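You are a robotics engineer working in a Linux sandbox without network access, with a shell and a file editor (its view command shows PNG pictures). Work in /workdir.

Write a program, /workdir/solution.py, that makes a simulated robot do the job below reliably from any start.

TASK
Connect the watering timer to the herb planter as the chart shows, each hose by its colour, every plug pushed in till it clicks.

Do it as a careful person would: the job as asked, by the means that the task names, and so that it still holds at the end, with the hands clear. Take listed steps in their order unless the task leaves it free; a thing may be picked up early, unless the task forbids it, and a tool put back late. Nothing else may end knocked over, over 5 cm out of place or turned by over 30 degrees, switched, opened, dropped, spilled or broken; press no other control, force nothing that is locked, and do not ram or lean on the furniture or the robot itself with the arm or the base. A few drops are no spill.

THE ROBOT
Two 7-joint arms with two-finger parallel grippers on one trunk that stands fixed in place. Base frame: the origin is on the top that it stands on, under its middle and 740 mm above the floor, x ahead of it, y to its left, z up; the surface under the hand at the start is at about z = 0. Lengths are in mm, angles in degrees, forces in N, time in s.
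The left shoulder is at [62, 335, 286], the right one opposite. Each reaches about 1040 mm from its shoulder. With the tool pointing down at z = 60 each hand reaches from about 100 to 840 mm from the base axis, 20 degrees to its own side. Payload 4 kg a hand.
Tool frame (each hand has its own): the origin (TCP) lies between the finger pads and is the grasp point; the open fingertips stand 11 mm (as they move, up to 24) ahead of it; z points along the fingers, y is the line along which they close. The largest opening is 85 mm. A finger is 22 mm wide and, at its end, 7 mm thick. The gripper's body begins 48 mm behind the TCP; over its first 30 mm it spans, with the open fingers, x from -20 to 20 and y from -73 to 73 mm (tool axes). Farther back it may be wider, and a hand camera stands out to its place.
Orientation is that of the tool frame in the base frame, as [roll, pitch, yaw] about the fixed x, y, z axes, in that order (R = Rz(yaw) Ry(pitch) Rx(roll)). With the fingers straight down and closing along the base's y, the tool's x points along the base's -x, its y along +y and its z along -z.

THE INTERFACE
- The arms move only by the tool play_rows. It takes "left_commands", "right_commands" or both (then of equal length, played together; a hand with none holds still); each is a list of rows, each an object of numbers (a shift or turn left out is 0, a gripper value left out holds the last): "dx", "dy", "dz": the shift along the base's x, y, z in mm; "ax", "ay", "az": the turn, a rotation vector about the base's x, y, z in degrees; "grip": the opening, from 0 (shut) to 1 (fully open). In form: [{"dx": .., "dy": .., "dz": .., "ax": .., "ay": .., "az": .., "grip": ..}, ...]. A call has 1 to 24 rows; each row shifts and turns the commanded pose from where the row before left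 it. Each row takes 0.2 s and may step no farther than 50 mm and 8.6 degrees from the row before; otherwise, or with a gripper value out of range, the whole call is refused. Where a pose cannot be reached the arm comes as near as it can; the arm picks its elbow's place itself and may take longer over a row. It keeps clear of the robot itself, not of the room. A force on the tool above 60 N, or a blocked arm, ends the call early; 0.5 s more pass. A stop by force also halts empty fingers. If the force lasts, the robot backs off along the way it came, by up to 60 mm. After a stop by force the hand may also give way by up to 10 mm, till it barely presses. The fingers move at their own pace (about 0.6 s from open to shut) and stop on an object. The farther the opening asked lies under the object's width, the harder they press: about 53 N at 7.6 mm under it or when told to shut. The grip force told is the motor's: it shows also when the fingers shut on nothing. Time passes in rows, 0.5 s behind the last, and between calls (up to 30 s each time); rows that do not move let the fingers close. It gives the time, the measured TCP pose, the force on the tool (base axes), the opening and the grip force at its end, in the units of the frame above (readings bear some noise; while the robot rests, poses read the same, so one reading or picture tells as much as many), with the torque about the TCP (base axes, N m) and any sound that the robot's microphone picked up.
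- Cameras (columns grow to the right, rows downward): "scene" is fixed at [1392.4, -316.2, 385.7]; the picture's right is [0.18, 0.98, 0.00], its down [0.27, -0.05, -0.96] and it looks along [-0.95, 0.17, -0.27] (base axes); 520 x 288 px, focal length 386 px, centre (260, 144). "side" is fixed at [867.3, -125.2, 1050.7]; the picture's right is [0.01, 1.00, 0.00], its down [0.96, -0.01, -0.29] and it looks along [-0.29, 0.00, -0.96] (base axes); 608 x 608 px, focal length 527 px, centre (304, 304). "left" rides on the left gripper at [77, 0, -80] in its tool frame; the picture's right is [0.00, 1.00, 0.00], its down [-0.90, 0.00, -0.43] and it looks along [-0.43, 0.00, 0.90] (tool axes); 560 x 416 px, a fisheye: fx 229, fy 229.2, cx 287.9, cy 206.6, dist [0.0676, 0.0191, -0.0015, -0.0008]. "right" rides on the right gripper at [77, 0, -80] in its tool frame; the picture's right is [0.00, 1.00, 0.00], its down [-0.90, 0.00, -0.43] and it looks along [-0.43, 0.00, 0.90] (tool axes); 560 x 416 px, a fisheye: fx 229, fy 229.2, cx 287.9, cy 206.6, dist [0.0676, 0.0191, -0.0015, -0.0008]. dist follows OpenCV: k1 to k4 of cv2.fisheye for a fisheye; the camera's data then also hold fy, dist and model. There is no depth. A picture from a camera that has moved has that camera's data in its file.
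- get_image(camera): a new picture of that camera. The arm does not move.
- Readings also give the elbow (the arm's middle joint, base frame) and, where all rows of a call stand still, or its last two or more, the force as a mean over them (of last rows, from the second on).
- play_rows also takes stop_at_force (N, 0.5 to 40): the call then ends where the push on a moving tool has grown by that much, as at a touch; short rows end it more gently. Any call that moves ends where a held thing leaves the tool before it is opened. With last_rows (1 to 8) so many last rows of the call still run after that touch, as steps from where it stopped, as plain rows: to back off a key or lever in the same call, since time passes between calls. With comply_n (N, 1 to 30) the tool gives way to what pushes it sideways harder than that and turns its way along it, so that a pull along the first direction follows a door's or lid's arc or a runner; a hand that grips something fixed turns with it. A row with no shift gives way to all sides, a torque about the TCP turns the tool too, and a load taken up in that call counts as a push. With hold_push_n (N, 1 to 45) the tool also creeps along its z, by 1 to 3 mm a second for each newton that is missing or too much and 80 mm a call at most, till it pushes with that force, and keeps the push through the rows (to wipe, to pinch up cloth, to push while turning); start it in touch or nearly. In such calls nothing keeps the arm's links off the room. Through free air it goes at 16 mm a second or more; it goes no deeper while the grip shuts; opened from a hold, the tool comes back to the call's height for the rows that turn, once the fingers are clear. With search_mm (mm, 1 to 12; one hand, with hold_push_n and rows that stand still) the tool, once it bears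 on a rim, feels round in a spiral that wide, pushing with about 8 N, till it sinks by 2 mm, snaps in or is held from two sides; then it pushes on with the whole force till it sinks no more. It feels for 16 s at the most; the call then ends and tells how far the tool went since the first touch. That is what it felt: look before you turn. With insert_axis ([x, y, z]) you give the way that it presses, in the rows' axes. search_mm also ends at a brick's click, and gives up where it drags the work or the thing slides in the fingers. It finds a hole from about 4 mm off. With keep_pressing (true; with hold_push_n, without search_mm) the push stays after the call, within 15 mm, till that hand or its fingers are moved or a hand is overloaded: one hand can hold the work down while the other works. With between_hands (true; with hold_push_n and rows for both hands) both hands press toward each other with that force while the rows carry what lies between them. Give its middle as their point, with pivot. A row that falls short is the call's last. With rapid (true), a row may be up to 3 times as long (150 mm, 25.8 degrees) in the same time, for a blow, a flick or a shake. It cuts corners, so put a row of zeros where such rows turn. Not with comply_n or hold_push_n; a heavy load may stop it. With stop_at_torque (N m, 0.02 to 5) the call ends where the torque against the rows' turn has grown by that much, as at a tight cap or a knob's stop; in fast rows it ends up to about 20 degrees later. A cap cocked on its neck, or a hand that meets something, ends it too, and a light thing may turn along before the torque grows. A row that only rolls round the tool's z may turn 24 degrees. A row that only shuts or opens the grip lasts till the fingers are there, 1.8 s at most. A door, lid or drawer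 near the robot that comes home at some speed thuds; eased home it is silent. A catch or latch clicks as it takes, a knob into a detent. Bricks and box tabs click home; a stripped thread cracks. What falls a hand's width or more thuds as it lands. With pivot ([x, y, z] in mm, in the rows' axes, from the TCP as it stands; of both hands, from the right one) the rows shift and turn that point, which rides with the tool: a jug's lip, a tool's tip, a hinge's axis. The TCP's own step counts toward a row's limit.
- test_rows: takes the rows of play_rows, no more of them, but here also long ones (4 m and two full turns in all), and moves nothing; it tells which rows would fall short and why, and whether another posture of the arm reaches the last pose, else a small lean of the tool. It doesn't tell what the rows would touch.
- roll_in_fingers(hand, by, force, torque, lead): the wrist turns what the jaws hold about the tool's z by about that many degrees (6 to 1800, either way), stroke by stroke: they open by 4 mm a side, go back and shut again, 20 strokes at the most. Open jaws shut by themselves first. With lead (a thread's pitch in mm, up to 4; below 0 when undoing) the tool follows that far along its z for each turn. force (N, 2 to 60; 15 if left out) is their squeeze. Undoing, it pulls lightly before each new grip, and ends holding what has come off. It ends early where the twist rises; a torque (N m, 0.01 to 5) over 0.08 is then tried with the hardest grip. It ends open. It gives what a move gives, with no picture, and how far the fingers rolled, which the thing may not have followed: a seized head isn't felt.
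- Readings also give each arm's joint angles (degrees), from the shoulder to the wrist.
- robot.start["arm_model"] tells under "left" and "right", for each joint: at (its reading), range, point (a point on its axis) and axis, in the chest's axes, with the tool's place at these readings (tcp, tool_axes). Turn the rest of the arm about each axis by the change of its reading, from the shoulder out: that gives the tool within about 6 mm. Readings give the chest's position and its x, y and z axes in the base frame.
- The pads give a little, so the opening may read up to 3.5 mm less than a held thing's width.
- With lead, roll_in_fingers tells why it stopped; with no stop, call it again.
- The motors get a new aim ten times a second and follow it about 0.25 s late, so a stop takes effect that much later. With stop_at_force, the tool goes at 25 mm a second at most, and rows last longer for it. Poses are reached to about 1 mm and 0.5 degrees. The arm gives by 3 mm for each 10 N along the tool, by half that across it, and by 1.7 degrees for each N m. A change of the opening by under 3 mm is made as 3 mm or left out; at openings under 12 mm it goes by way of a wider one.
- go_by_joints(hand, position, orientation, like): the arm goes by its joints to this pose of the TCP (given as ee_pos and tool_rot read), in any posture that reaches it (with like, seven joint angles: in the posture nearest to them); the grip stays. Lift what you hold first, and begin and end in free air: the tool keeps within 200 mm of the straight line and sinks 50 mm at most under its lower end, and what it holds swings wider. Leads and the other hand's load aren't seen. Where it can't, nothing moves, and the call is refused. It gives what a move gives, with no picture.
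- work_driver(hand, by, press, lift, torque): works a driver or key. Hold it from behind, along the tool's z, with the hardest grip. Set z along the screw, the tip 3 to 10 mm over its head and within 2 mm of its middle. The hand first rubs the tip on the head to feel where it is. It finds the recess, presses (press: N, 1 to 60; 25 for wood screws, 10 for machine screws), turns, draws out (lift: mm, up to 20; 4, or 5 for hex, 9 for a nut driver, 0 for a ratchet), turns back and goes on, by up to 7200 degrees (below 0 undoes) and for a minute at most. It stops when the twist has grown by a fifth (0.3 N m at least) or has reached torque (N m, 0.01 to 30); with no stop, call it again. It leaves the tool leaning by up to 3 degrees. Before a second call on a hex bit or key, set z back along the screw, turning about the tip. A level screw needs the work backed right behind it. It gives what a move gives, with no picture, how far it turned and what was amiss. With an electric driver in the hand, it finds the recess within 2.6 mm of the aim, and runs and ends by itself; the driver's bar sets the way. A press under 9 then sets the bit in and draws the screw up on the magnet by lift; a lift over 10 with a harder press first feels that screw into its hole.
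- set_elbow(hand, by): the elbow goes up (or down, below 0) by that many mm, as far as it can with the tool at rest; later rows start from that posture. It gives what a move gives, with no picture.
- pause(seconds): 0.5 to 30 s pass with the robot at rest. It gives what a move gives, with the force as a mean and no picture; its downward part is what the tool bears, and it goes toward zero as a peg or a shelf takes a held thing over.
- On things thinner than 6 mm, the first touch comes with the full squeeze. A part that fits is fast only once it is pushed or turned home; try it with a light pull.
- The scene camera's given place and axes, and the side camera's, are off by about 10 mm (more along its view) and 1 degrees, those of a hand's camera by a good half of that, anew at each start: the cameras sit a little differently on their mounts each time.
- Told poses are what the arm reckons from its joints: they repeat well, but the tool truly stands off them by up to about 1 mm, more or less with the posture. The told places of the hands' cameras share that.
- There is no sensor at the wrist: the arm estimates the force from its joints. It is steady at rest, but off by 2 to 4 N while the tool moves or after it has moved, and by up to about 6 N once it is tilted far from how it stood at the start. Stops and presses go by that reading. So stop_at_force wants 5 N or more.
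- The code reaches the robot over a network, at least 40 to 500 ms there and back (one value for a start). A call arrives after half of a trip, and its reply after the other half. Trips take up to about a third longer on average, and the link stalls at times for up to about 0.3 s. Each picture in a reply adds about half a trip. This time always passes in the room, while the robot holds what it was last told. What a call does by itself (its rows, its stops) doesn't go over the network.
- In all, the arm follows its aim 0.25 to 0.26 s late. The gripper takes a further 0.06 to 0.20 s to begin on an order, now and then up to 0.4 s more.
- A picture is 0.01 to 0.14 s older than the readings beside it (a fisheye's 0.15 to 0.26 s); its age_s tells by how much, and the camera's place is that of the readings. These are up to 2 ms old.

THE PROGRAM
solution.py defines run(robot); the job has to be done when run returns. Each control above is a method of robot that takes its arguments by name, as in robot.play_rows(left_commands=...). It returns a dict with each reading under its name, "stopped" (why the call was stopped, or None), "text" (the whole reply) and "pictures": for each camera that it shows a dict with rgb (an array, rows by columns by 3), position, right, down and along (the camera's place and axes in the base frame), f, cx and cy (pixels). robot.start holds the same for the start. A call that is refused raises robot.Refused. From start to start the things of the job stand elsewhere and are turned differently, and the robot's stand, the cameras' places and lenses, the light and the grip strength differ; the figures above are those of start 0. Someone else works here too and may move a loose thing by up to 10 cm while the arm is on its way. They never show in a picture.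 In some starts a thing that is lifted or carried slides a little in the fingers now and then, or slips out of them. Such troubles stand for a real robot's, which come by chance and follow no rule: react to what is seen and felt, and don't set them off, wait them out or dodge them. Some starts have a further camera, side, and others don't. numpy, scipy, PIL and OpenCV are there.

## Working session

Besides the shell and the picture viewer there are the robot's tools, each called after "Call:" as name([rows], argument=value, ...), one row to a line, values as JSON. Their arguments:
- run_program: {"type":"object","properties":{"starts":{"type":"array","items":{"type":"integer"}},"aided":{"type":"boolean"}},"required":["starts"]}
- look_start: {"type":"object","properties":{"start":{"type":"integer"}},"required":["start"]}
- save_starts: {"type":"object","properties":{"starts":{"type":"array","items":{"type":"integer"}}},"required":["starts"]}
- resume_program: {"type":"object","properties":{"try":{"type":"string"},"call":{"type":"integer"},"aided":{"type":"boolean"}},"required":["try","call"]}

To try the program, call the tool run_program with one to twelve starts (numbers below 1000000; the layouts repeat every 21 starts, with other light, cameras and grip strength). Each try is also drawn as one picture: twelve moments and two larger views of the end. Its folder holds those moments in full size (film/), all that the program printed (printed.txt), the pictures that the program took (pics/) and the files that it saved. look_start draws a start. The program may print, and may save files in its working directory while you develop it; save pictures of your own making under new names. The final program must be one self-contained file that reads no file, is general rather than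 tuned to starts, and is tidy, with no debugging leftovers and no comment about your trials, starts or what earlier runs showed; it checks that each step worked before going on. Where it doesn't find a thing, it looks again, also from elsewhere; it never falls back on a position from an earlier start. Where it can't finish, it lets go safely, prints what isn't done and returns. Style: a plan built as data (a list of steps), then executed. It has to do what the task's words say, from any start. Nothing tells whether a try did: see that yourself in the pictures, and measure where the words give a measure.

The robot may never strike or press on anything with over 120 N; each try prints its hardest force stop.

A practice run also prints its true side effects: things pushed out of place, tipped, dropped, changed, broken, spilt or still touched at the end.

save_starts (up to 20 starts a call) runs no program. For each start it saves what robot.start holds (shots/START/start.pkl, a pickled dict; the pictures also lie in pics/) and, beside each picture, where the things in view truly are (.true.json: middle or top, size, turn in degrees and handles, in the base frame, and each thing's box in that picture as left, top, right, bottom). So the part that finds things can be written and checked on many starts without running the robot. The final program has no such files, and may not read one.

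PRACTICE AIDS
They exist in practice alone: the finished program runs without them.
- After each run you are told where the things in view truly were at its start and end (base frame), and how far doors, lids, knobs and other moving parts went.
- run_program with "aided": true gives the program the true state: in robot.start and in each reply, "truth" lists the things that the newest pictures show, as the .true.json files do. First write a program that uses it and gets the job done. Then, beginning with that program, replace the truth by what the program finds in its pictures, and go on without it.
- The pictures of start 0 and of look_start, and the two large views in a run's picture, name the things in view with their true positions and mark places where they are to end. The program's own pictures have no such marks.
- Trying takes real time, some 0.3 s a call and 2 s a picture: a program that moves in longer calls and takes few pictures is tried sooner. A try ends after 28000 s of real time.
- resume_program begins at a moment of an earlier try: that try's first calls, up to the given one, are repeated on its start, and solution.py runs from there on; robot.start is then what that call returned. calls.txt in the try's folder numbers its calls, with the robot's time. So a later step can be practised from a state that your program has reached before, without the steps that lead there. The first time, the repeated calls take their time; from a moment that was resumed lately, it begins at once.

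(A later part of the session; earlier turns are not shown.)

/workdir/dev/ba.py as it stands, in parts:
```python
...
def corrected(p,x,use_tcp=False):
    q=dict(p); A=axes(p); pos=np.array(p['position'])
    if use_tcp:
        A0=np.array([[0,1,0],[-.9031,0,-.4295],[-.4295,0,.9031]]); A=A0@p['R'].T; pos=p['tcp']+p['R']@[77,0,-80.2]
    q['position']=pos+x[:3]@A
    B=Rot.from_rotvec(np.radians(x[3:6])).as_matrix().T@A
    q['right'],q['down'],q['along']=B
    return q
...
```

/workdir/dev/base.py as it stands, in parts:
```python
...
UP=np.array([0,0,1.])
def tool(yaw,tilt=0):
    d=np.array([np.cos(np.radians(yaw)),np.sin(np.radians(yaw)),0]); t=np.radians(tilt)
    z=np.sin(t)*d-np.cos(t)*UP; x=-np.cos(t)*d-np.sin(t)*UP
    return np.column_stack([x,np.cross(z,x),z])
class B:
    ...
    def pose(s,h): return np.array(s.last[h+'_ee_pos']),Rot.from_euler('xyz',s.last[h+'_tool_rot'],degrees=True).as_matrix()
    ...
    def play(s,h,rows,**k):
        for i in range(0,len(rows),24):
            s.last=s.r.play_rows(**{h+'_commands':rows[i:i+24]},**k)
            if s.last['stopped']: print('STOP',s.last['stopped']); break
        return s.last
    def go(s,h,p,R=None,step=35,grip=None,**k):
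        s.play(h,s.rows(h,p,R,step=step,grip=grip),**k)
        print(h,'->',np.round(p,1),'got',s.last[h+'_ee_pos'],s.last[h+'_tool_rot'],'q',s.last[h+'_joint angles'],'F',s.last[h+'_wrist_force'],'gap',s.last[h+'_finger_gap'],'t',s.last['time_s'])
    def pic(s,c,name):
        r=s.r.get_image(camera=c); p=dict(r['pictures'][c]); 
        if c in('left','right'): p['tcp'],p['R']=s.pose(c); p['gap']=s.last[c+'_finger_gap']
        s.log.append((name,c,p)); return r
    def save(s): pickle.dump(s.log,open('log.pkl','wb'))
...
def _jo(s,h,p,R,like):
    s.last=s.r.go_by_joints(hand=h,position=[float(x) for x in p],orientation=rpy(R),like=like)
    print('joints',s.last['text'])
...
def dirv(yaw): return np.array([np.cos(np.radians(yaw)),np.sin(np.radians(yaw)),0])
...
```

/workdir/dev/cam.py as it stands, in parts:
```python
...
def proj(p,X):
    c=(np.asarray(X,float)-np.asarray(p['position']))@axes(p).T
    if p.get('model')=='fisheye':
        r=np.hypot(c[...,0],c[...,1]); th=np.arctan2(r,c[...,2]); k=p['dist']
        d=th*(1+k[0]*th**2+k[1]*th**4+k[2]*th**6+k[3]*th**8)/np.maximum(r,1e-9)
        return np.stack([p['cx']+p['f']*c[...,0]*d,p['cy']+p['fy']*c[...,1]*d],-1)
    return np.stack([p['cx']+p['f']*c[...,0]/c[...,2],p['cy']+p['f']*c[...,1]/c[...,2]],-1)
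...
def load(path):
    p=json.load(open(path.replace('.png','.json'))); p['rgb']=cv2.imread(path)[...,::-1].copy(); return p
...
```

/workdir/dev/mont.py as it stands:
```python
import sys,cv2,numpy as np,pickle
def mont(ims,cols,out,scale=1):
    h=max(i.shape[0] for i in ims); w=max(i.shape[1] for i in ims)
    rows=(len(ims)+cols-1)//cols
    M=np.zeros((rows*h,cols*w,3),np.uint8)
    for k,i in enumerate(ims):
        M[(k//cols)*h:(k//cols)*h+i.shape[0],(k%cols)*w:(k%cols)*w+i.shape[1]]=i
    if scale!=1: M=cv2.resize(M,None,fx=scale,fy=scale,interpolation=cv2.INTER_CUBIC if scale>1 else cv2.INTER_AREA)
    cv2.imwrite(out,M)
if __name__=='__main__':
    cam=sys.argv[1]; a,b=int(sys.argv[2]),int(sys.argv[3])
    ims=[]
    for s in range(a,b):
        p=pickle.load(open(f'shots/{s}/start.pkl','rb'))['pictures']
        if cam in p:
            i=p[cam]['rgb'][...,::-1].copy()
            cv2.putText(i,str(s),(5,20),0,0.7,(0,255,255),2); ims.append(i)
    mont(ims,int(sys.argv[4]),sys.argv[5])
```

```bash
cd /workdir; cat runs/005_start0/printed.txt | grep -v '^left_\|^chest\|^right_' | sed "s/'left_mean force': [^]]*], //; s/'right_mean force'/mean/" | cut -c1-200; cd dev; python3 - <<'E'
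from cam import *
from mont import mont
L=pickle.load(open(f'../runs/005_start0/log.pkl','rb'))
ims=[]
for n,c,p in L:
    if c!='right': continue
    i=p['rgb'][...,::-1].copy(); cv2.putText(i,n,(5,20),0,.7,(0,255,255),2); ims.append(i)
mont(ims[:9],3,'a.png',1.1)
E
```

```text
joints time_s: 8.5
joints time_s: 14.5
right -> [ 680 -280   40] got [679.9, -279.6, 39.9] [179.9, -0.3, 134.7] q [0.0, 58.0, -9.8, 63.7, 9.4, 59.2, 124.6] el [416.1, -335.9, 510.2] F [-0.9, 1.1, -0.9] gap 16.4 t 16.8
STOP stopped in row 8 (right hand): the force on the tool changed by as much as was asked; the commanded pose now lies on the row's line, as far along as the tool got
touch [679.3, -279.5, 23.5] [180.0, -0.3, 134.7] F [-2.4, 0.1, 1.6] T [-0.07, -0.17, 0.01] gap 16.4 0.1 stopped in row 8 (right hand): the force on the tool changed by as much as was asked; the comman
time_s: 19.2
right joints allow a turn about the tool's z of: [340.0, -70.0]
stopped in row 8 (right hand): the force on the tool changed by as much as was asked; the commanded pose now lies on the row's line, as far along as the tool got
right -> [ 680 -280   80] got [680.7, -279.9, 80.1] [179.9, 0.0, 135.2] q [-0.3, 55.0, -10.7, 62.3, 9.7, 63.5, 124.9] el [403.9, -337.1, 527.9] F [0.0, 0.2, 0.0] gap 34.3 t 20.8
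right -> [ 634.3 -277.4   77.2] got [634.6, -277.4, 76.7] [-180.0, 15.2, 129.9] q [13.9, 45.1, 2.8, 86.1, 16.9, 42.9, 106.0] el [350.9, -264.0, 582.8] F [-1.2, -0.8, 0.6] gap 31.2 t 22.4
right -> [ 634.3 -277.4   27.2] got [633.2, -277.1, 27.4] [-180.0, 15.1, 129.9] q [14.3, 49.7, 3.5, 87.7, 18.1, 37.0, 103.7] el [373.0, -256.1, 557.9] F [-1.1, -1.3, 0.3] gap 31.2 t 24.8
shut [633.4, -277.1, 27.7] [-180.0, 15.1, 129.9] F [-1.0, -1.2, 0.8] T [0.11, -0.18, 0.01] gap 16.1 52.8 None {mean: [-1.06, -1.29, 0.69]}
[-31.96981995   0.53796988  29.03063364]
right -> [ 633.4 -277.1   77.7] got [633.9, -277.1, 77.7] [-180.0, 15.2, 129.9] q [13.4, 45.0, 2.0, 86.1, 17.7, 43.2, 105.4] el [351.0, -266.0, 583.1] F [-1.9, 0.4, -0.5] gap 16.1 t 29.2
right -> [ 570.7 -205.8   74.8] got [570.8, -205.5, 74.1] [-179.8, 14.6, 45.4] q [27.6, 52.6, 20.3, 72.0, -9.0, 70.1, 36.2] el [360.2, -180.2, 538.9] F [1.5, -1.3, -0.1] gap 16.1 t 33.0
right -> [ 545.3 -231.2   64.8] got [545.5, -231.7, 64.5] [179.9, 15.0, 44.8] q [27.1, 50.2, 20.5, 80.2, -8.2, 64.6, 37.4] el [352.0, -187.1, 554.0] F [0.6, 0.9, 1.5] gap 16.1 t 35.4
right -> [ 545.3 -231.2   64.8] got [545.6, -230.4, 65.8] [179.9, 15.0, 44.8] q [27.2, 50.1, 20.5, 80.0, -8.2, 64.8, 37.3] el [350.9, -187.0, 554.1] F [0.6, 0.0, 0.5] gap 16.1 t 36.8
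yellow -3.0 [544.6, -231.9, 65.3] [179.9, 15.0, 44.8] F [-0.2, 0.7, 1.1] T [-0.26, 0.14, -0.14] gap 16.1 52.6 None {mean: [-0.12, 0.72, 1.21]}
yellow -1.6 [543.3, -232.7, 65.3] [179.9, 15.0, 44.8] F [-1.0, 0.2, 0.7] T [-0.12, -0.05, -0.06] gap 16.1 52.8 None {mean: [-0.89, 0.11, 0.57]}
yellow -0.1 [542.2, -233.6, 65.0] [179.9, 15.0, 44.8] F [-0.6, -1.6, 0.5] T [0.22, 0.01, -0.12] gap 16.1 52.2 None {mean: [-0.67, -1.42, 0.46]}
yellow 2.2 [540.9, -235.6, 65.0] [179.9, 15.0, 44.8] F [0.0, -2.2, 0.4] T [0.07, 0.23, -0.31] gap 16.1 52.1 None {mean: [0.01, -2.19, 0.38]}
yellow 3.2 [540.3, -236.4, 64.7] [179.7, 14.9, 44.9] F [1.7, -2.6, -0.8] T [0.19, 0.04, -0.27] gap 16.1 53.1 None {mean: [1.35, -2.22, -0.69]}
yellow 3.6 [540.0, -236.7, 64.8] [179.8, 14.8, 45.0] F [2.3, -1.0, -1.1] T [0.05, 0.08, -0.26] gap 16.1 52.6 None {mean: [2.28, -0.88, -0.91]}
yellow 4.5 [539.4, -237.3, 65.1] [179.7, 14.7, 45.0] F [4.2, 0.1, -0.9] T [-0.02, 0.04, -0.21] gap 16.1 52.2 None {mean: [4.21, 0.18, -0.86]}
yellow 5.1 [538.9, -237.7, 65.3] [179.6, 14.4, 45.1] F [6.3, 0.5, -1.5] T [0.08, 0.09, -0.09] gap 16.1 52.9 None {mean: [6.14, 0.82, -1.43]}
yellow 5.7 [538.4, -238.0, 65.4] [179.7, 14.3, 45.1] F [7.0, 1.9, -1.8] T [0.24, 0.14, -0.03] gap 16.1 52.7 None {mean: [6.91, 1.98, -1.61]}
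yellow 7.2 [537.6, -239.4, 65.1] [180.0, 14.5, 45.0] F [6.1, 1.4, -1.8] T [0.12, -0.2, 0.08] gap 16.1 52.6 None {mean: [6.97, 1.72, -2.06]}
yellow 8.5 [536.7, -240.3, 65.3] [179.9, 14.5, 45.1] F [7.3, 1.5, -2.3] T [-0.01, -0.22, 0.04] gap 16.1 52.6 None {mean: [7.33, 1.57, -2.47]}
yellow 9.0 [536.3, -240.7, 65.4] [179.9, 14.2, 45.1] F [9.0, 3.0, -2.9] T [0.16, -0.1, 0.02] gap 16.1 52.3 None {mean: [9.01, 3.0, -2.89]}
yellow 9.0 [536.3, -240.7, 65.5] [179.9, 14.1, 45.1] F [9.6, 3.4, -3.4] T [0.2, -0.16, 0.03] gap 16.1 52.7 None {mean: [9.78, 3.5, -3.3]}
yellow 9.3 [535.9, -240.7, 65.6] [179.9, 13.8, 45.2] F [11.4, 5.6, -4.6] T [0.27, -0.11, -0.01] gap 16.1 52.9 None {mean: [11.37, 5.52, -4.59]}
yellow 9.5 [535.8, -240.8, 65.7] [179.8, 13.6, 45.2] F [13.4, 6.7, -5.2] T [0.26, -0.11, 0.06] gap 16.1 53.3 None {mean: [13.37, 6.76, -5.09]}
yellow 9.8 [535.5, -241.0, 65.8] [179.7, 13.5, 45.2] F [14.6, 7.5, -3.9] T [0.24, -0.23, -0.03] gap 16.1 52.6 None {mean: [14.64, 7.53, -3.96]}
time_s: 59.6
right joints allow a turn about the tool's z of: [250.0, -190.0]
[([526.0, -252.0, 46.0], 136.0, 88)]
open [535.6, -240.9, 65.8] [179.7, 13.5, 45.2] F [0.6, -1.5, -0.3] T [-0.02, 0.15, -0.13] gap 29.6 0.1 None {mean: [0.71, -1.55, -0.3]}
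right -> [ 542.7 -233.8   95.8] got [535.2, -241.1, 95.1] [-180.0, 14.9, 44.8] q [26.6, 46.1, 20.5, 82.0, -6.9, 66.5, 37.8] el [335.0, -199.1, 576.0] F [-0.7, -1.8, -0.4] gap 29.6 t 64.2
right -> [ 535.2 -241.1  155.1] got [535.4, -241.1, 155.4] [179.9, 15.2, 44.8] q [26.7, 41.7, 20.9, 78.0, -5.1, 74.8, 37.4] el [314.0, -208.1, 598.0] F [-0.6, 0.0, 1.3] gap 29.6 t 66.2
[([526.0, -252.0, 46.0], 136.0, 88), ([236.0, 202.0, 9.0], -143.0, 90)]
right -> [ 743.7 -196.9   77.2] got [743.6, -196.7, 76.9] [-180.0, 15.2, 138.1] q [16.4, 59.4, -0.4, 53.9, 15.4, 59.5, 114.5] el [409.0, -233.0, 500.0] F [-1.6, 0.2, 0.2] gap 32.8 t 71.5
right -> [ 743.7 -196.9   27.2] got [743.5, -196.4, 27.5] [-179.8, 14.8, 138.1] q [17.0, 63.2, 1.1, 54.9, 14.3, 55.0, 114.1] el [420.8, -226.1, 474.9] F [-0.5, -1.1, 0.6] gap 32.8 t 73.9
shut [743.6, -196.4, 27.8] [-179.8, 14.8, 138.1] F [-0.8, -0.6, 0.7] T [-0.03, -0.03, 0.19] gap 16.1 52.8 None {mean: [-0.76, -0.59, 0.89]}
[-31.74347718  -0.21491659  28.86735288]
right -> [ 743.6 -196.4   77.8] got [743.6, -196.6, 77.5] [-179.8, 14.8, 138.2] q [16.6, 59.6, 0.3, 53.1, 14.3, 60.3, 115.3] el [409.1, -231.0, 499.0] F [-1.0, 0.5, -0.3] gap 16.1 t 78.2
right -> [ 614.6 -250.    74.7] got [614.3, -249.2, 75.7] [179.9, 14.9, 44.9] q [20.9, 56.4, 18.8, 62.7, -6.9, 74.7, 38.9] el [389.9, -210.1, 517.3] F [-0.8, -1.1, -0.3] gap 16.1 t 82.2
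right -> [ 589.1 -275.4   64.7] got [589.0, -275.6, 64.2] [179.9, 14.9, 44.9] q [20.0, 53.5, 18.7, 71.8, -6.2, 68.2, 40.8] el [381.0, -220.2, 534.0] F [-0.6, -0.5, 1.1] gap 16.1 t 84.6
right -> [ 589.1 -275.4   64.7] got [589.0, -275.6, 64.1] [179.9, 14.9, 44.9] q [20.0, 53.5, 18.7, 71.8, -6.2, 68.2, 40.8] el [381.0, -219.1, 533.9] F [-0.6, -0.4, 1.1] gap 16.1 t 86.0
blue -2.4 [588.0, -276.6, 64.9] [179.9, 14.9, 44.9] F [-1.0, 0.0, 0.3] T [-0.11, -0.1, -0.17] gap 16.1 52.6 None {mean: [-1.07, -0.02, 0.26]}
blue -0.8 [586.8, -277.7, 64.5] [179.9, 14.9, 44.9] F [-0.1, -1.3, 0.5] T [0.08, 0.12, -0.09] gap 16.1 53.1 None {mean: [-0.24, -0.99, 0.44]}
blue 0.7 [585.6, -278.6, 64.4] [179.9, 14.9, 44.9] F [0.3, -1.0, 0.9] T [-0.11, 0.19, -0.1] gap 16.1 51.7 None {mean: [0.24, -1.02, 0.81]}
blue 1.9 [584.8, -279.5, 64.3] [180.0, 14.9, 44.9] F [-0.7, 2.4, 0.9] T [-0.14, -0.02, -0.04] gap 16.1 52.5 None {mean: [-0.08, 1.41, 0.61]}
blue 2.9 [583.2, -279.3, 65.1] [180.0, 14.9, 44.9] F [0.1, 3.2, 1.8] T [0.02, 0.03, -0.19] gap 16.1 52.9 None {mean: [-0.09, 3.17, 1.89]}
blue 3.3 [582.9, -279.6, 65.2] [-179.9, 14.7, 44.9] F [0.4, 4.1, 1.3] T [0.09, -0.02, -0.29] gap 16.1 52.5 None {mean: [0.36, 3.96, 1.32]}
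blue 4.0 [582.5, -280.1, 65.3] [-180.0, 14.5, 45.0] F [2.3, 4.3, 1.5] T [0.19, 0.13, -0.31] gap 16.1 53.1 None {mean: [2.13, 4.52, 1.42]}
blue 4.3 [582.3, -280.4, 65.3] [-180.0, 14.5, 45.0] F [2.4, 5.9, 2.8] T [0.17, 0.16, -0.32] gap 16.1 52.3 None {mean: [2.44, 5.91, 2.85]}
blue 5.0 [581.8, -280.9, 65.3] [-179.8, 14.4, 45.2] F [4.9, 7.4, 1.2] T [0.21, -0.02, -0.28] gap 16.1 52.7 None {mean: [4.69, 7.4, 1.43]}
blue 7.8 [579.8, -282.8, 65.3] [-179.8, 14.5, 45.1] F [4.0, 6.0, 1.0] T [0.3, 0.09, -0.35] gap 16.1 52.4 None {mean: [3.84, 6.16, 1.01]}
blue 7.9 [579.7, -282.8, 65.5] [-179.8, 14.3, 45.2] F [5.2, 7.5, 0.8] T [0.33, 0.08, -0.33] gap 16.1 52.3 None {mean: [5.09, 7.48, 1.01]}
blue 8.2 [579.5, -283.0, 65.5] [-179.8, 14.2, 45.2] F [5.5, 8.5, 0.8] T [0.36, 0.05, -0.36] gap 16.1 53.1 None {mean: [5.45, 8.65, 0.76]}
blue 8.6 [578.9, -283.1, 65.4] [-179.9, 14.0, 45.3] F [7.8, 9.8, -0.9] T [0.23, 0.01, -0.32] gap 16.1 52.4 None {mean: [7.65, 9.73, -0.82]}
blue 9.1 [578.5, -283.4, 65.5] [-179.9, 13.8, 45.3] F [8.9, 10.3, -1.4] T [0.38, 0.02, -0.32] gap 16.1 52.6 None {mean: [8.76, 10.21, -1.53]}
blue 9.4 [578.4, -283.7, 66.0] [180.0, 13.5, 45.4] F [10.0, 11.8, -2.6] T [0.29, -0.2, -0.18] gap 16.1 51.8 None {mean: [10.0, 11.65, -2.48]}
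blue 9.7 [578.2, -283.9, 66.1] [180.0, 13.4, 45.4] F [10.6, 12.8, -2.6] T [0.37, -0.21, -0.19] gap 16.1 52.4 None {mean: [10.67, 12.95, -2.46]}
time_s: 108.8
right joints allow a turn about the tool's z of: [250.0, -170.0]
[([568.0, -294.0, 46.0], 135.0, 89)]
open [578.2, -284.0, 66.1] [180.0, 13.3, 45.3] F [0.3, -1.7, -0.3] T [0.08, 0.28, -0.17] gap 29.6 0.0 None {mean: [0.38, -1.18, -0.06]}
right -> [ 585.3 -276.9   96.1] got [578.3, -285.8, 95.1] [180.0, 15.0, 44.8] q [19.3, 49.7, 18.6, 73.7, -5.0, 70.1, 41.4] el [366.0, -228.9, 557.2] F [-0.4, -0.7, -0.9] gap 29.6 t 113.4
right -> [ 578.3 -285.8  155.1] got [578.7, -286.6, 154.6] [180.0, 14.9, 44.8] q [19.1, 45.5, 18.7, 69.9, -3.7, 77.7, 41.6] el [347.1, -237.1, 579.0] F [1.1, -0.9, 1.5] gap 29.6 t 115.4
[([568.0, -294.0, 46.0], 135.0, 89), ([321.0, 184.0, 9.0], -129.0, 90)]
right -> [ 773.5 -339.1   77.2] got [773.1, -339.3, 77.5] [-179.9, 15.5, 134.0] q [4.0, 60.5, -0.8, 51.3, 14.7, 59.1, 123.1] el [426.0, -310.2, 493.2] F [-0.8, -0.8, -0.6] gap 32.8 t 120.6
right -> [ 773.5 -339.1   27.2] got [773.4, -339.1, 27.3] [180.0, 14.8, 133.9] q [3.7, 64.4, -1.0, 52.2, 15.0, 54.7, 122.1] el [438.9, -311.0, 468.2] F [-2.3, 0.3, -0.2] gap 32.8 t 123.2
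shut [773.5, -339.1, 27.5] [180.0, 14.8, 133.9] F [-2.0, 0.2, -0.2] T [-0.15, -0.22, 0.02] gap 16.1 52.9 None {mean: [-2.21, 0.16, -0.15]}
[-31.40490821   0.04697663  28.46667851]
right -> [ 773.5 -339.1   77.5] got [773.0, -338.6, 77.8] [180.0, 14.8, 133.9] q [3.5, 60.8, -1.7, 50.5, 14.9, 59.9, 123.2] el [426.8, -313.3, 490.9] F [-0.3, 0.8, -0.3] gap 16.1 t 127.4
right -> [ 655.4 -291.4   75.9] got [655.9, -292.5, 75.1] [-180.0, 15.1, 45.4] q [14.1, 61.1, 15.8, 51.5, -4.1, 80.1, 41.7] el [419.0, -245.9, 488.0] F [0.2, -1.1, 1.0] gap 16.1 t 131.4
right -> [ 630.  -316.9   65.9] got [629.6, -316.8, 65.6] [179.9, 15.1, 45.0] q [13.2, 57.5, 15.9, 61.6, -3.4, 73.3, 43.1] el [408.1, -254.0, 509.9] F [-0.3, -0.4, 0.2] gap 16.1 t 133.8
right -> [ 630.  -316.9   65.9] got [630.0, -316.4, 66.6] [-179.8, 14.7, 45.0] q [12.9, 57.3, 15.6, 61.7, -3.7, 73.2, 43.4] el [407.0, -256.0, 511.1] F [1.2, -0.3, -0.4] gap 16.1 t 135.1
red -2.6 [628.8, -317.7, 66.7] [-179.8, 14.7, 45.0] F [0.8, -0.6, -0.2] T [-0.08, 0.03, -0.17] gap 16.1 52.6 None {mean: [0.75, -0.54, -0.16]}
red -1.5 [628.5, -318.9, 66.1] [-179.8, 14.7, 45.0] F [1.2, -0.3, 0.3] T [-0.16, 0.19, -0.08] gap 16.1 52.3 None {mean: [1.18, -0.33, 0.26]}
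red -0.3 [627.5, -319.6, 66.0] [-179.8, 14.7, 45.0] F [1.1, -1.6, 0.7] T [-0.02, 0.21, -0.23] gap 16.1 52.4 None {mean: [1.07, -1.67, 0.72]}
red 1.8 [626.2, -321.3, 66.5] [-179.8, 14.6, 45.0] F [0.9, -1.7, -0.9] T [0.19, 0.17, -0.26] gap 16.1 52.7 None {mean: [0.79, -1.84, -0.87]}
red 3.6 [624.7, -322.4, 65.3] [-179.8, 14.5, 45.1] F [2.1, -0.7, -3.0] T [0.09, 0.02, 0.02] gap 16.1 52.3 None {mean: [1.87, -1.05, -2.58]}
red 3.8 [624.5, -322.5, 65.4] [-179.9, 14.3, 45.1] F [3.7, -0.7, -3.7] T [0.28, -0.05, -0.01] gap 16.1 52.6 None {mean: [3.64, -0.71, -3.68]}
red 3.8 [624.4, -322.4, 65.6] [-179.9, 14.1, 45.2] F [6.1, -0.1, -4.2] T [0.28, 0.06, 0.09] gap 16.1 52.8 None {mean: [6.08, -0.11, -4.13]}
red 4.3 [624.1, -322.7, 65.7] [-179.9, 13.9, 45.2] F [6.8, 1.4, -4.2] T [0.3, -0.1, 0.07] gap 16.1 53.1 None {mean: [6.7, 1.43, -4.15]}
red 4.9 [623.5, -323.0, 65.6] [180.0, 13.8, 45.3] F [7.5, 1.8, -4.7] T [0.35, -0.22, 0.04] gap 16.1 52.4 None {mean: [7.41, 1.86, -4.82]}
red 5.1 [623.4, -323.2, 65.6] [180.0, 13.7, 45.3] F [7.7, 3.2, -3.3] T [0.35, -0.21, 0.02] gap 16.1 52.6 None {mean: [7.59, 3.13, -3.35]}
red 6.0 [622.7, -323.7, 66.0] [180.0, 13.5, 45.4] F [10.5, 3.9, -4.8] T [0.34, -0.28, -0.08] gap 16.1 52.8 None {mean: [10.38, 3.91, -4.82]}
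red 8.5 [621.1, -325.7, 66.0] [-180.0, 13.7, 45.3] F [9.6, 3.0, -4.0] T [0.39, -0.01, -0.08] gap 16.1 52.8 None {mean: [9.48, 2.94, -3.94]}
red 8.6 [621.0, -325.7, 66.0] [-180.0, 13.5, 45.4] F [10.7, 4.3, -4.5] T [0.39, -0.06, -0.06] gap 16.1 52.5 None {mean: [10.92, 4.32, -4.27]}
red 8.6 [620.9, -325.7, 66.2] [179.9, 13.3, 45.5] F [13.2, 6.3, -5.8] T [0.35, -0.12, -0.05] gap 16.1 52.8 None {mean: [13.32, 6.15, -5.69]}
red 8.8 [620.8, -325.8, 66.3] [179.8, 13.0, 45.6] F [14.8, 7.2, -6.7] T [0.42, -0.22, -0.08] gap 16.1 53.3 None {mean: [15.03, 7.22, -6.42]}
red 8.9 [620.7, -325.8, 66.4] [179.9, 13.0, 45.6] F [15.5, 8.2, -6.6] T [0.44, -0.2, -0.1] gap 16.1 52.6 None {mean: [15.49, 8.34, -6.5]}
time_s: 158.0
right joints allow a turn about the tool's z of: [250.0, -160.0]
[([611.0, -336.0, 46.0], 136.0, 87)]
open [620.8, -325.7, 66.4] [179.9, 12.9, 45.6] F [0.8, -2.2, -0.2] T [0.16, 0.28, -0.32] gap 29.6 0.1 None {mean: [1.0, -1.88, -0.39]}
right -> [ 627.9 -318.6   96.4] got [619.6, -327.2, 96.2] [179.9, 14.7, 44.6] q [12.4, 53.6, 15.7, 63.9, -2.7, 74.4, 43.8] el [393.1, -261.9, 534.0] F [-1.5, -1.7, -1.3] gap 29.6 t 162.7
right -> [ 619.6 -327.2  156.2] got [619.6, -326.9, 156.5] [179.9, 14.7, 44.6] q [12.2, 49.9, 15.7, 59.8, -1.8, 82.0, 44.2] el [377.2, -267.0, 555.0] F [-0.1, -1.0, 0.4] gap 29.6 t 164.7
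[([611.0, -336.0, 46.0], 136.0, 88), ([333.0, 115.0, 9.0], -136.0, 90)]
```

View /workdir/dev/a.png

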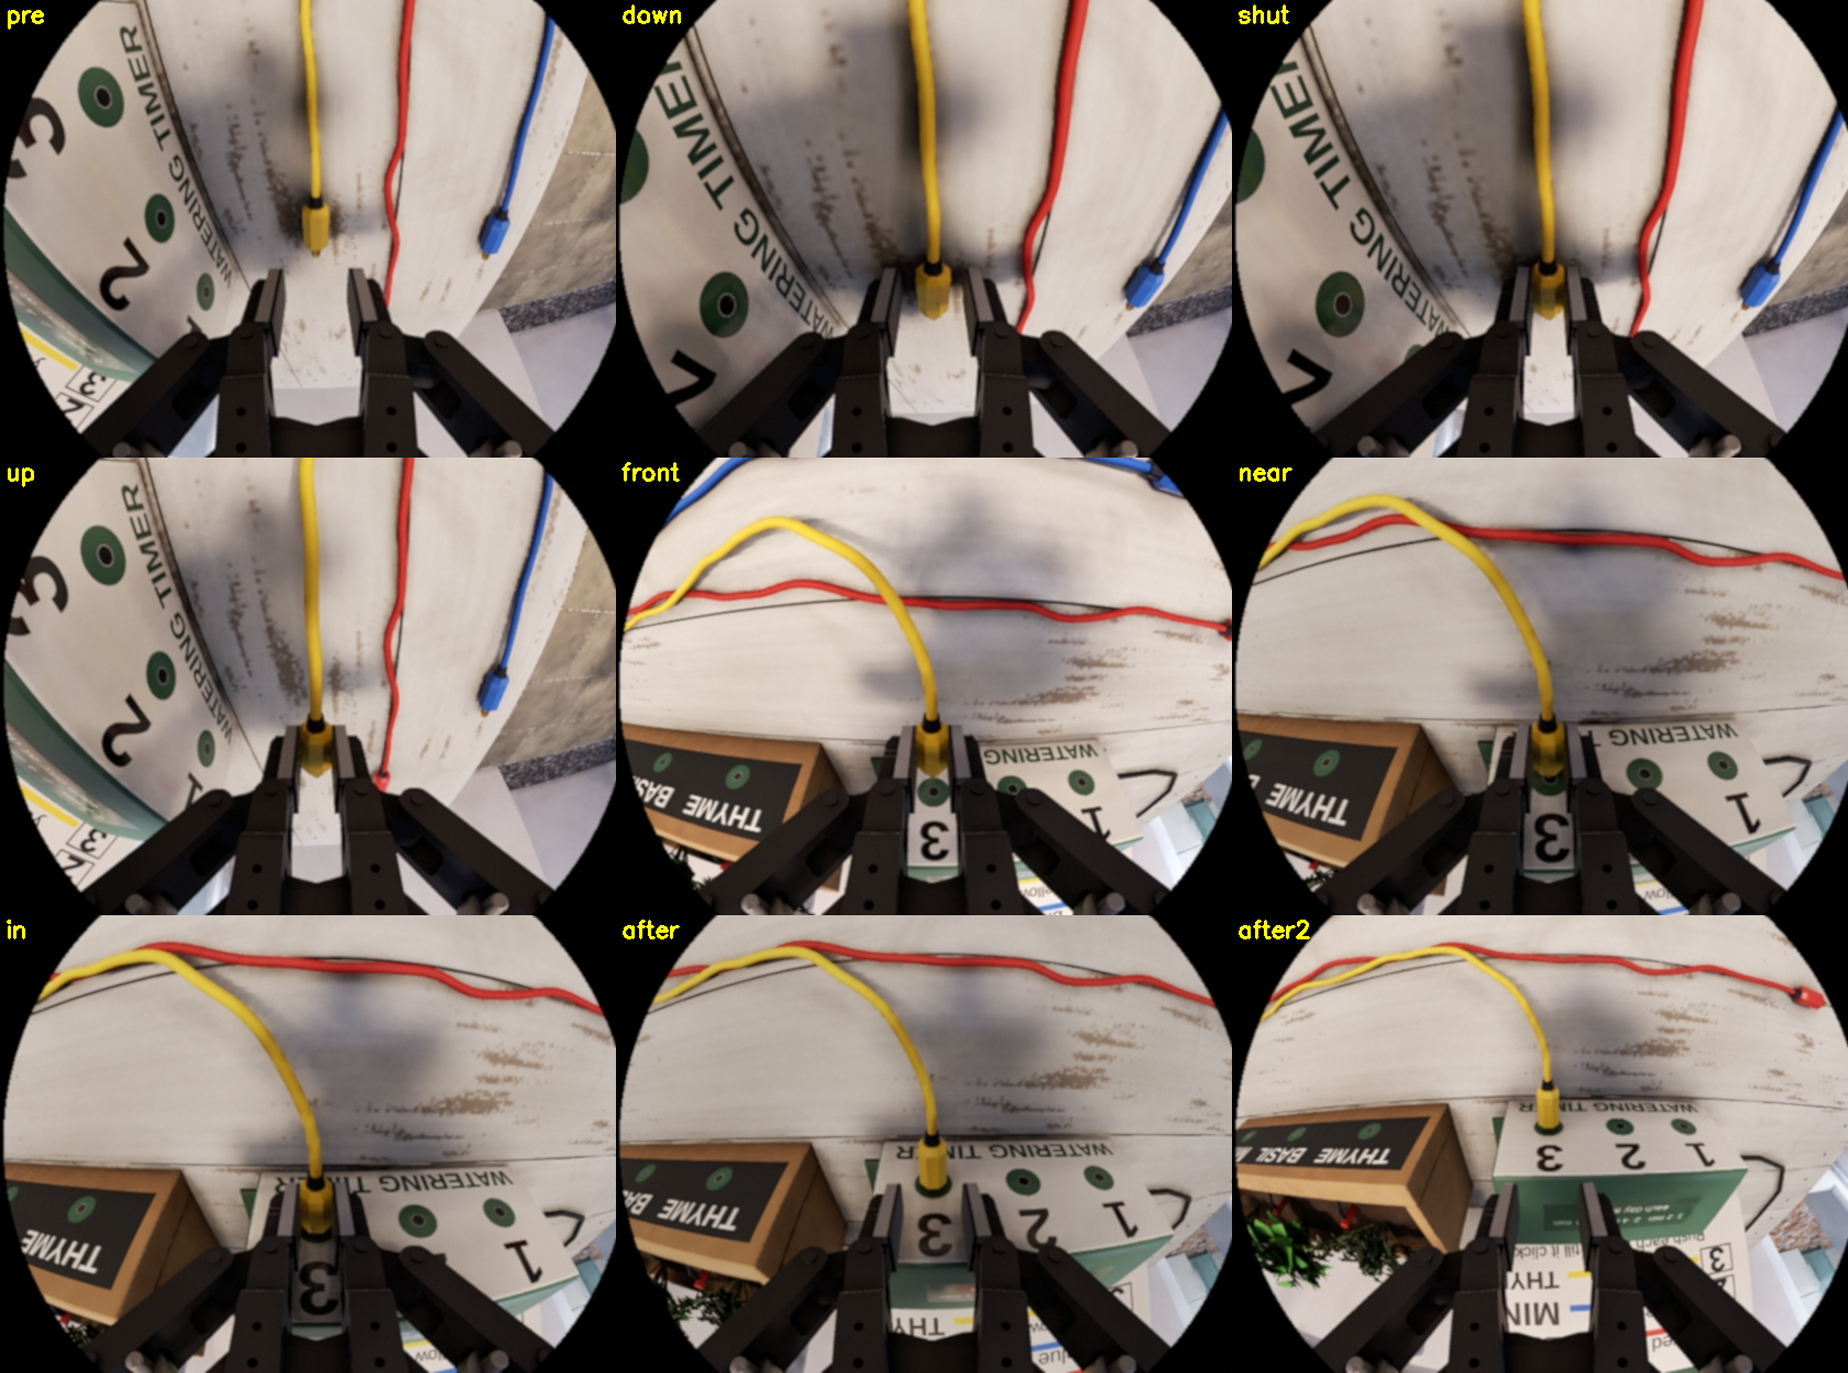

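View /workdir/runs/005_start0/film.png

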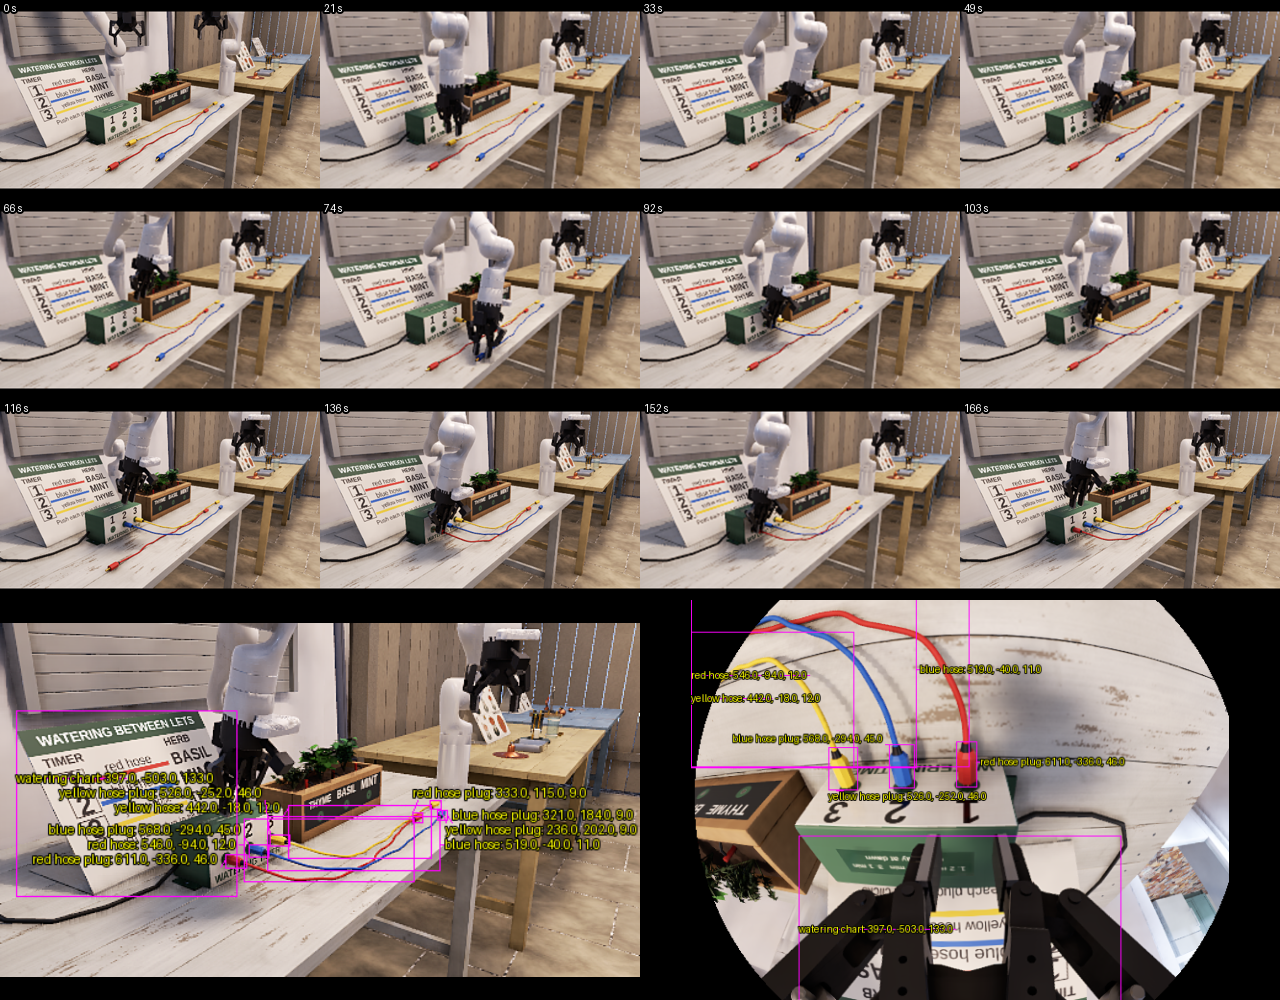

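```bash
cd /workdir; sed -n 18,45p runs/005_start0/calls.txt; cat dev/base.py > solution.py; cat >> solution.py <<'E'
def run(robot):
    b=B(robot); h='right'
    n=dirv(45); u=dirv(-45); p=np.array([542.5,-234.0,64.8]); S=np.array([516,-262,45.])
    def step(d,tag):
        b.play(h,[{'dx':-d*n[0],'dy':-d*n[1]}]+[{}]*2); 
        L=b.last; F=np.array(L[h+'_mean force'])
        print(tag,'depth %.1f'%((p-b.pose(h)[0])@n),'z',L[h+'_ee_pos'][2],L[h+'_tool_rot'],'Fn %.1f Fu %.1f Fz %.1f'%(F@n,F@u,F[2]),L[h+'_torque'],[l for l in L['text'].split('\n') if not l.startswith(('left','right','chest','time'))])
        return F@n
    for i in range(25):
        if step(2,'in')>50 or b.last['stopped']: break
        if i%4==3: print(b.truth('yellow',S))
    b.pic(h,'in'); b.pic('scene','s'); print(b.truth('yellow',S))
    for i in range(30):
        f=step(-3,'out')
        if f<-5 or i%5==4: print(b.truth('yellow',S))
        if (p-b.pose(h)[0])@n<0: break
    b.pic(h,'out')
    b.save()
E
```

```text
18 37.0 s get_image
19 37.5 s get_image
20 39.0 s play_rows
21 40.3 s play_rows
22 41.7 s play_rows
23 43.1 s play_rows
24 44.5 s play_rows
25 45.8 s play_rows
26 47.2 s play_rows
27 48.6 s play_rows
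28 50.0 s play_rows
29 51.3 s play_rows
30 52.7 s play_rows
31 54.1 s play_rows
32 55.5 s play_rows
33 56.8 s play_rows
34 58.2 s play_rows
35 59.6 s play_rows
36 59.9 s get_image
37 60.3 s get_image
38 62.4 s play_rows
39 64.2 s play_rows
40 64.5 s get_image
41 66.2 s play_rows
42 66.5 s get_image
43 66.9 s get_image
44 67.3 s get_image
45 67.8 s get_image
```

Call:
resume_program(try="runs/005_start0", call=35, aided=true)

```text
start 0: the program ran to its end; ended at 94 s after 32 calls; force stops 0; side effects: herbs yellow hose a is still touched; picture: runs/006_start0/film.png
truly, at the start (base frame, mm): red hose middle [571.0, -129.0, 3.0]; red hose plug middle [784.0, -350.0, 8.0], turned -136.0 degrees; red hose plug middle [359.0, 92.0, 8.0], turned -136.0 degrees; blue hose middle [527.0, -3.0, 3.0]; blue hose plug middle [755.0, -207.0, 8.0], turned -132.0 degrees; blue hose plug middle [298.0, 202.0, 8.0], turned -132.0 degrees; yellow hose middle [448.0, -53.0, 3.0]; yellow hose plug middle [644.0, -289.0, 8.0], turned -140.0 degrees; yellow hose plug middle [252.0, 183.0, 8.0], turned -140.0 degrees; watering chart middle [397.0, -503.0, 133.0], turned 140.0 degrees
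truly, at the end (base frame, mm): red hose middle [572.0, -129.0, 3.0]; red hose plug middle [784.0, -350.0, 8.0], turned -136.0 degrees; red hose plug middle [359.0, 92.0, 8.0], turned -136.0 degrees; blue hose middle [527.0, -3.0, 3.0]; blue hose plug middle [755.0, -207.0, 8.0], turned -132.0 degrees; blue hose plug middle [298.0, 202.0, 8.0], turned -132.0 degrees; yellow hose middle [446.0, -14.0, 13.0]; yellow hose plug middle [536.0, -241.0, 46.0], turned 136.0 degrees; yellow hose plug middle [236.0, 202.0, 9.0], turned -143.0 degrees; watering chart middle [397.0, -503.0, 133.0], turned 140.0 degrees
in depth 10.2 z 66.1 [179.7, 13.2, 45.3] Fn 18.3 Fu 6.0 Fz -5.4 [0.28, -0.32, 0.01] []
in depth 10.3 z 66.3 [179.6, 12.9, 45.4] Fn 22.1 Fu 6.5 Fz -6.5 [0.39, -0.2, -0.1] []
in depth 10.5 z 66.4 [179.6, 12.7, 45.4] Fn 24.3 Fu 7.0 Fz -7.2 [0.42, -0.28, -0.08] []
in depth 10.6 z 66.5 [179.5, 12.5, 45.5] Fn 27.3 Fu 6.5 Fz -7.6 [0.43, -0.26, -0.08] []
[([526.0, -252.0, 46.0], 136.0, 87)]
in depth 10.8 z 66.5 [179.5, 12.2, 45.5] Fn 28.9 Fu 4.9 Fz -7.7 [0.45, -0.23, -0.12] []
in depth 10.9 z 66.6 [179.4, 12.0, 45.5] Fn 29.7 Fu 3.8 Fz -7.8 [0.42, -0.19, -0.1] []
in depth 11.1 z 66.8 [179.3, 11.7, 45.6] Fn 31.4 Fu 2.2 Fz -7.4 [0.44, -0.1, -0.16] []
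in depth 11.2 z 66.9 [179.3, 11.5, 45.6] Fn 32.2 Fu 1.5 Fz -7.3 [0.51, -0.1, -0.2] []
[([526.0, -252.0, 46.0], 136.0, 86)]
in depth 11.4 z 67.0 [179.2, 11.3, 45.6] Fn 33.7 Fu -0.1 Fz -7.1 [0.57, -0.07, -0.24] []
in depth 11.5 z 67.2 [179.1, 11.1, 45.7] Fn 34.6 Fu -0.6 Fz -5.5 [0.5, -0.05, -0.21] []
in depth 11.6 z 67.3 [179.1, 10.8, 45.7] Fn 36.2 Fu -2.2 Fz -5.2 [0.56, 0.02, -0.25] []
in depth 11.7 z 67.4 [179.0, 10.6, 45.7] Fn 37.0 Fu -2.9 Fz -5.5 [0.55, -0.08, -0.34] []
[([526.0, -252.0, 46.0], 136.0, 86)]
in depth 11.8 z 67.5 [179.0, 10.4, 45.8] Fn 38.5 Fu -4.6 Fz -5.1 [0.53, -0.09, -0.36] []
in depth 12.2 z 67.5 [178.9, 10.1, 45.8] Fn 39.9 Fu -5.9 Fz -5.1 [0.54, -0.05, -0.4] []
in depth 12.3 z 67.4 [178.8, 9.9, 45.8] Fn 40.7 Fu -6.8 Fz -4.8 [0.5, -0.09, -0.28] []
STOP stopped in row 3 (right hand): the arm was blocked; the commanded pose is now the measured one
in depth 12.7 z 67.3 [178.8, 9.8, 45.7] Fn 41.4 Fu -6.7 Fz -4.9 [-0.23, 0.34, -0.23] ['stops so far: 1', 'stopped in row 3 (right hand): the arm was blocked; the commanded pose is now the measured one']
[([525.0, -252.0, 46.0], 136.0, 86)]
out depth 12.4 z 67.1 [178.9, 10.3, 45.7] Fn -4.2 Fu -0.3 Fz 0.8 [-0.36, 0.51, -0.08] ['stops so far: 1']
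out depth 12.2 z 66.9 [178.9, 10.7, 45.5] Fn -8.7 Fu 0.4 Fz 2.3 [-0.34, 0.49, -0.09] ['stops so far: 1']
[([526.0, -252.0, 46.0], 136.0, 87)]
out depth 12.0 z 66.5 [179.0, 11.1, 45.4] Fn -13.0 Fu -0.3 Fz 1.6 [-0.31, 0.51, -0.13] ['stops so far: 1']
[([526.0, -252.0, 46.0], 136.0, 87)]
out depth 11.8 z 66.4 [179.0, 11.3, 45.2] Fn -16.6 Fu 0.2 Fz 3.5 [-0.46, 0.84, -0.11] ['stops so far: 1']
[([526.0, -252.0, 46.0], 135.0, 87)]
out depth -2.4 z 67.7 [178.7, 9.3, 45.7] Fn -2.1 Fu -0.7 Fz 1.4 [-0.2, -0.11, -0.14] ['stops so far: 1']
[([536.0, -241.0, 47.0], 136.0, 85)]
```

```bash
cd /workdir; ls runs; cat runs/006*/printed.txt
```

```text
003_start0
004_start0
004_start21
005_start0
006_start0
in depth 10.2 z 66.1 [179.7, 13.2, 45.3] Fn 18.3 Fu 6.0 Fz -5.4 [0.28, -0.32, 0.01] []
in depth 10.3 z 66.3 [179.6, 12.9, 45.4] Fn 22.1 Fu 6.5 Fz -6.5 [0.39, -0.2, -0.1] []
in depth 10.5 z 66.4 [179.6, 12.7, 45.4] Fn 24.3 Fu 7.0 Fz -7.2 [0.42, -0.28, -0.08] []
in depth 10.6 z 66.5 [179.5, 12.5, 45.5] Fn 27.3 Fu 6.5 Fz -7.6 [0.43, -0.26, -0.08] []
[([526.0, -252.0, 46.0], 136.0, 87)]
in depth 10.8 z 66.5 [179.5, 12.2, 45.5] Fn 28.9 Fu 4.9 Fz -7.7 [0.45, -0.23, -0.12] []
in depth 10.9 z 66.6 [179.4, 12.0, 45.5] Fn 29.7 Fu 3.8 Fz -7.8 [0.42, -0.19, -0.1] []
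in depth 11.1 z 66.8 [179.3, 11.7, 45.6] Fn 31.4 Fu 2.2 Fz -7.4 [0.44, -0.1, -0.16] []
in depth 11.2 z 66.9 [179.3, 11.5, 45.6] Fn 32.2 Fu 1.5 Fz -7.3 [0.51, -0.1, -0.2] []
[([526.0, -252.0, 46.0], 136.0, 86)]
in depth 11.4 z 67.0 [179.2, 11.3, 45.6] Fn 33.7 Fu -0.1 Fz -7.1 [0.57, -0.07, -0.24] []
in depth 11.5 z 67.2 [179.1, 11.1, 45.7] Fn 34.6 Fu -0.6 Fz -5.5 [0.5, -0.05, -0.21] []
in depth 11.6 z 67.3 [179.1, 10.8, 45.7] Fn 36.2 Fu -2.2 Fz -5.2 [0.56, 0.02, -0.25] []
in depth 11.7 z 67.4 [179.0, 10.6, 45.7] Fn 37.0 Fu -2.9 Fz -5.5 [0.55, -0.08, -0.34] []
[([526.0, -252.0, 46.0], 136.0, 86)]
in depth 11.8 z 67.5 [179.0, 10.4, 45.8] Fn 38.5 Fu -4.6 Fz -5.1 [0.53, -0.09, -0.36] []
in depth 12.2 z 67.5 [178.9, 10.1, 45.8] Fn 39.9 Fu -5.9 Fz -5.1 [0.54, -0.05, -0.4] []
in depth 12.3 z 67.4 [178.8, 9.9, 45.8] Fn 40.7 Fu -6.8 Fz -4.8 [0.5, -0.09, -0.28] []
STOP stopped in row 3 (right hand): the arm was blocked; the commanded pose is now the measured one
in depth 12.7 z 67.3 [178.8, 9.8, 45.7] Fn 41.4 Fu -6.7 Fz -4.9 [-0.23, 0.34, -0.23] ['stops so far: 1', 'stopped in row 3 (right hand): the arm was blocked; the commanded pose is now the measured one']
[([525.0, -252.0, 46.0], 136.0, 86)]
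out depth 12.4 z 67.1 [178.9, 10.3, 45.7] Fn -4.2 Fu -0.3 Fz 0.8 [-0.36, 0.51, -0.08] ['stops so far: 1']
out depth 12.2 z 66.9 [178.9, 10.7, 45.5] Fn -8.7 Fu 0.4 Fz 2.3 [-0.34, 0.49, -0.09] ['stops so far: 1']
[([526.0, -252.0, 46.0], 136.0, 87)]
out depth 12.0 z 66.5 [179.0, 11.1, 45.4] Fn -13.0 Fu -0.3 Fz 1.6 [-0.31, 0.51, -0.13] ['stops so far: 1']
[([526.0, -252.0, 46.0], 136.0, 87)]
out depth 11.8 z 66.4 [179.0, 11.3, 45.2] Fn -16.6 Fu 0.2 Fz 3.5 [-0.46, 0.84, -0.11] ['stops so far: 1']
[([526.0, -252.0, 46.0], 135.0, 87)]
out depth -2.4 z 67.7 [178.7, 9.3, 45.7] Fn -2.1 Fu -0.7 Fz 1.4 [-0.2, -0.11, -0.14] ['stops so far: 1']
[([536.0, -241.0, 47.0], 136.0, 85)]
```

```bash
cd /workdir; cat dev/base.py > solution.py; cat >> solution.py <<'E'
def run(robot):
    b=B(robot); h='right'
    n=dirv(45); u=dirv(-45); p=np.array([542.5,-234.0,64.8]); S=np.array([516,-262,45.])
    def step(d,tag):
        b.play(h,[{'dx':-d*n[0],'dy':-d*n[1]}]+[{}]*2); 
        L=b.last; F=np.array(L[h+'_mean force'])
        print(tag,'depth %.1f'%((p-b.pose(h)[0])@n),'z',L[h+'_ee_pos'][2],L[h+'_tool_rot'],'Fn %.1f Fu %.1f Fz %.1f'%(F@n,F@u,F[2]),[l for l in L['text'].split('\n') if not l.startswith(('left','right','chest','time'))],[k for k in L if k not in robot.start])
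        return F@n
    for i in range(12):
        step(1.5,'in'); print(b.truth('yellow',S))
    b.play(h,[{'grip':.35}]+[{}]*2)
    b.go(h,b.pose(h)[0]+UP*80)
    b.go(h,S+n*90+u*20+UP*30,tool(-205,10),grip=1); b.pic(h,'a')
    b.go(h,S+n*20+u*40+UP*120,tool(-205,0),grip=1); b.pic(h,'b')
    b.save()
E
cd dev; python3 - <<'E'
from ba import *
from mont import mont
L={n:p for n,c,p in pickle.load(open('../runs/004_start0/log.pkl','rb'))}
x=np.array([ 0.5,-2.47,1.7,-0.03,0.05,0.43])
c=np.array([644,-289,8.]); d=np.array([np.cos(np.radians(-50)),np.sin(np.radians(-50)),0]); e=np.cross(UP,d)
ims=[]
for n in ('r1','r2','r7','r5','r6','r8'):
    p=corrected(L[n],x,True)
    A,B=np.meshgrid(np.arange(-40,40,.1),np.arange(18,-18,-.1))
    X=c+A[...,None]*d+B[...,None]*e
    uv=proj(p,X).astype(np.float32); im=cv2.remap(p['rgb'],uv[...,0],uv[...,1],cv2.INTER_CUBIC)[...,::-1].copy()
    for k in range(0,800,50): cv2.line(im,(k,0),(k,30 if k%100 else 400),(0,255,0),1)
    cv2.putText(im,n+str((p['position']-c)@np.array([d,e,UP]).T//1),(5,50),0,.7,(0,0,255),2)
    ims.append(im)
mont(ims,2,'a.png')
E
```

```text
(no output)
```

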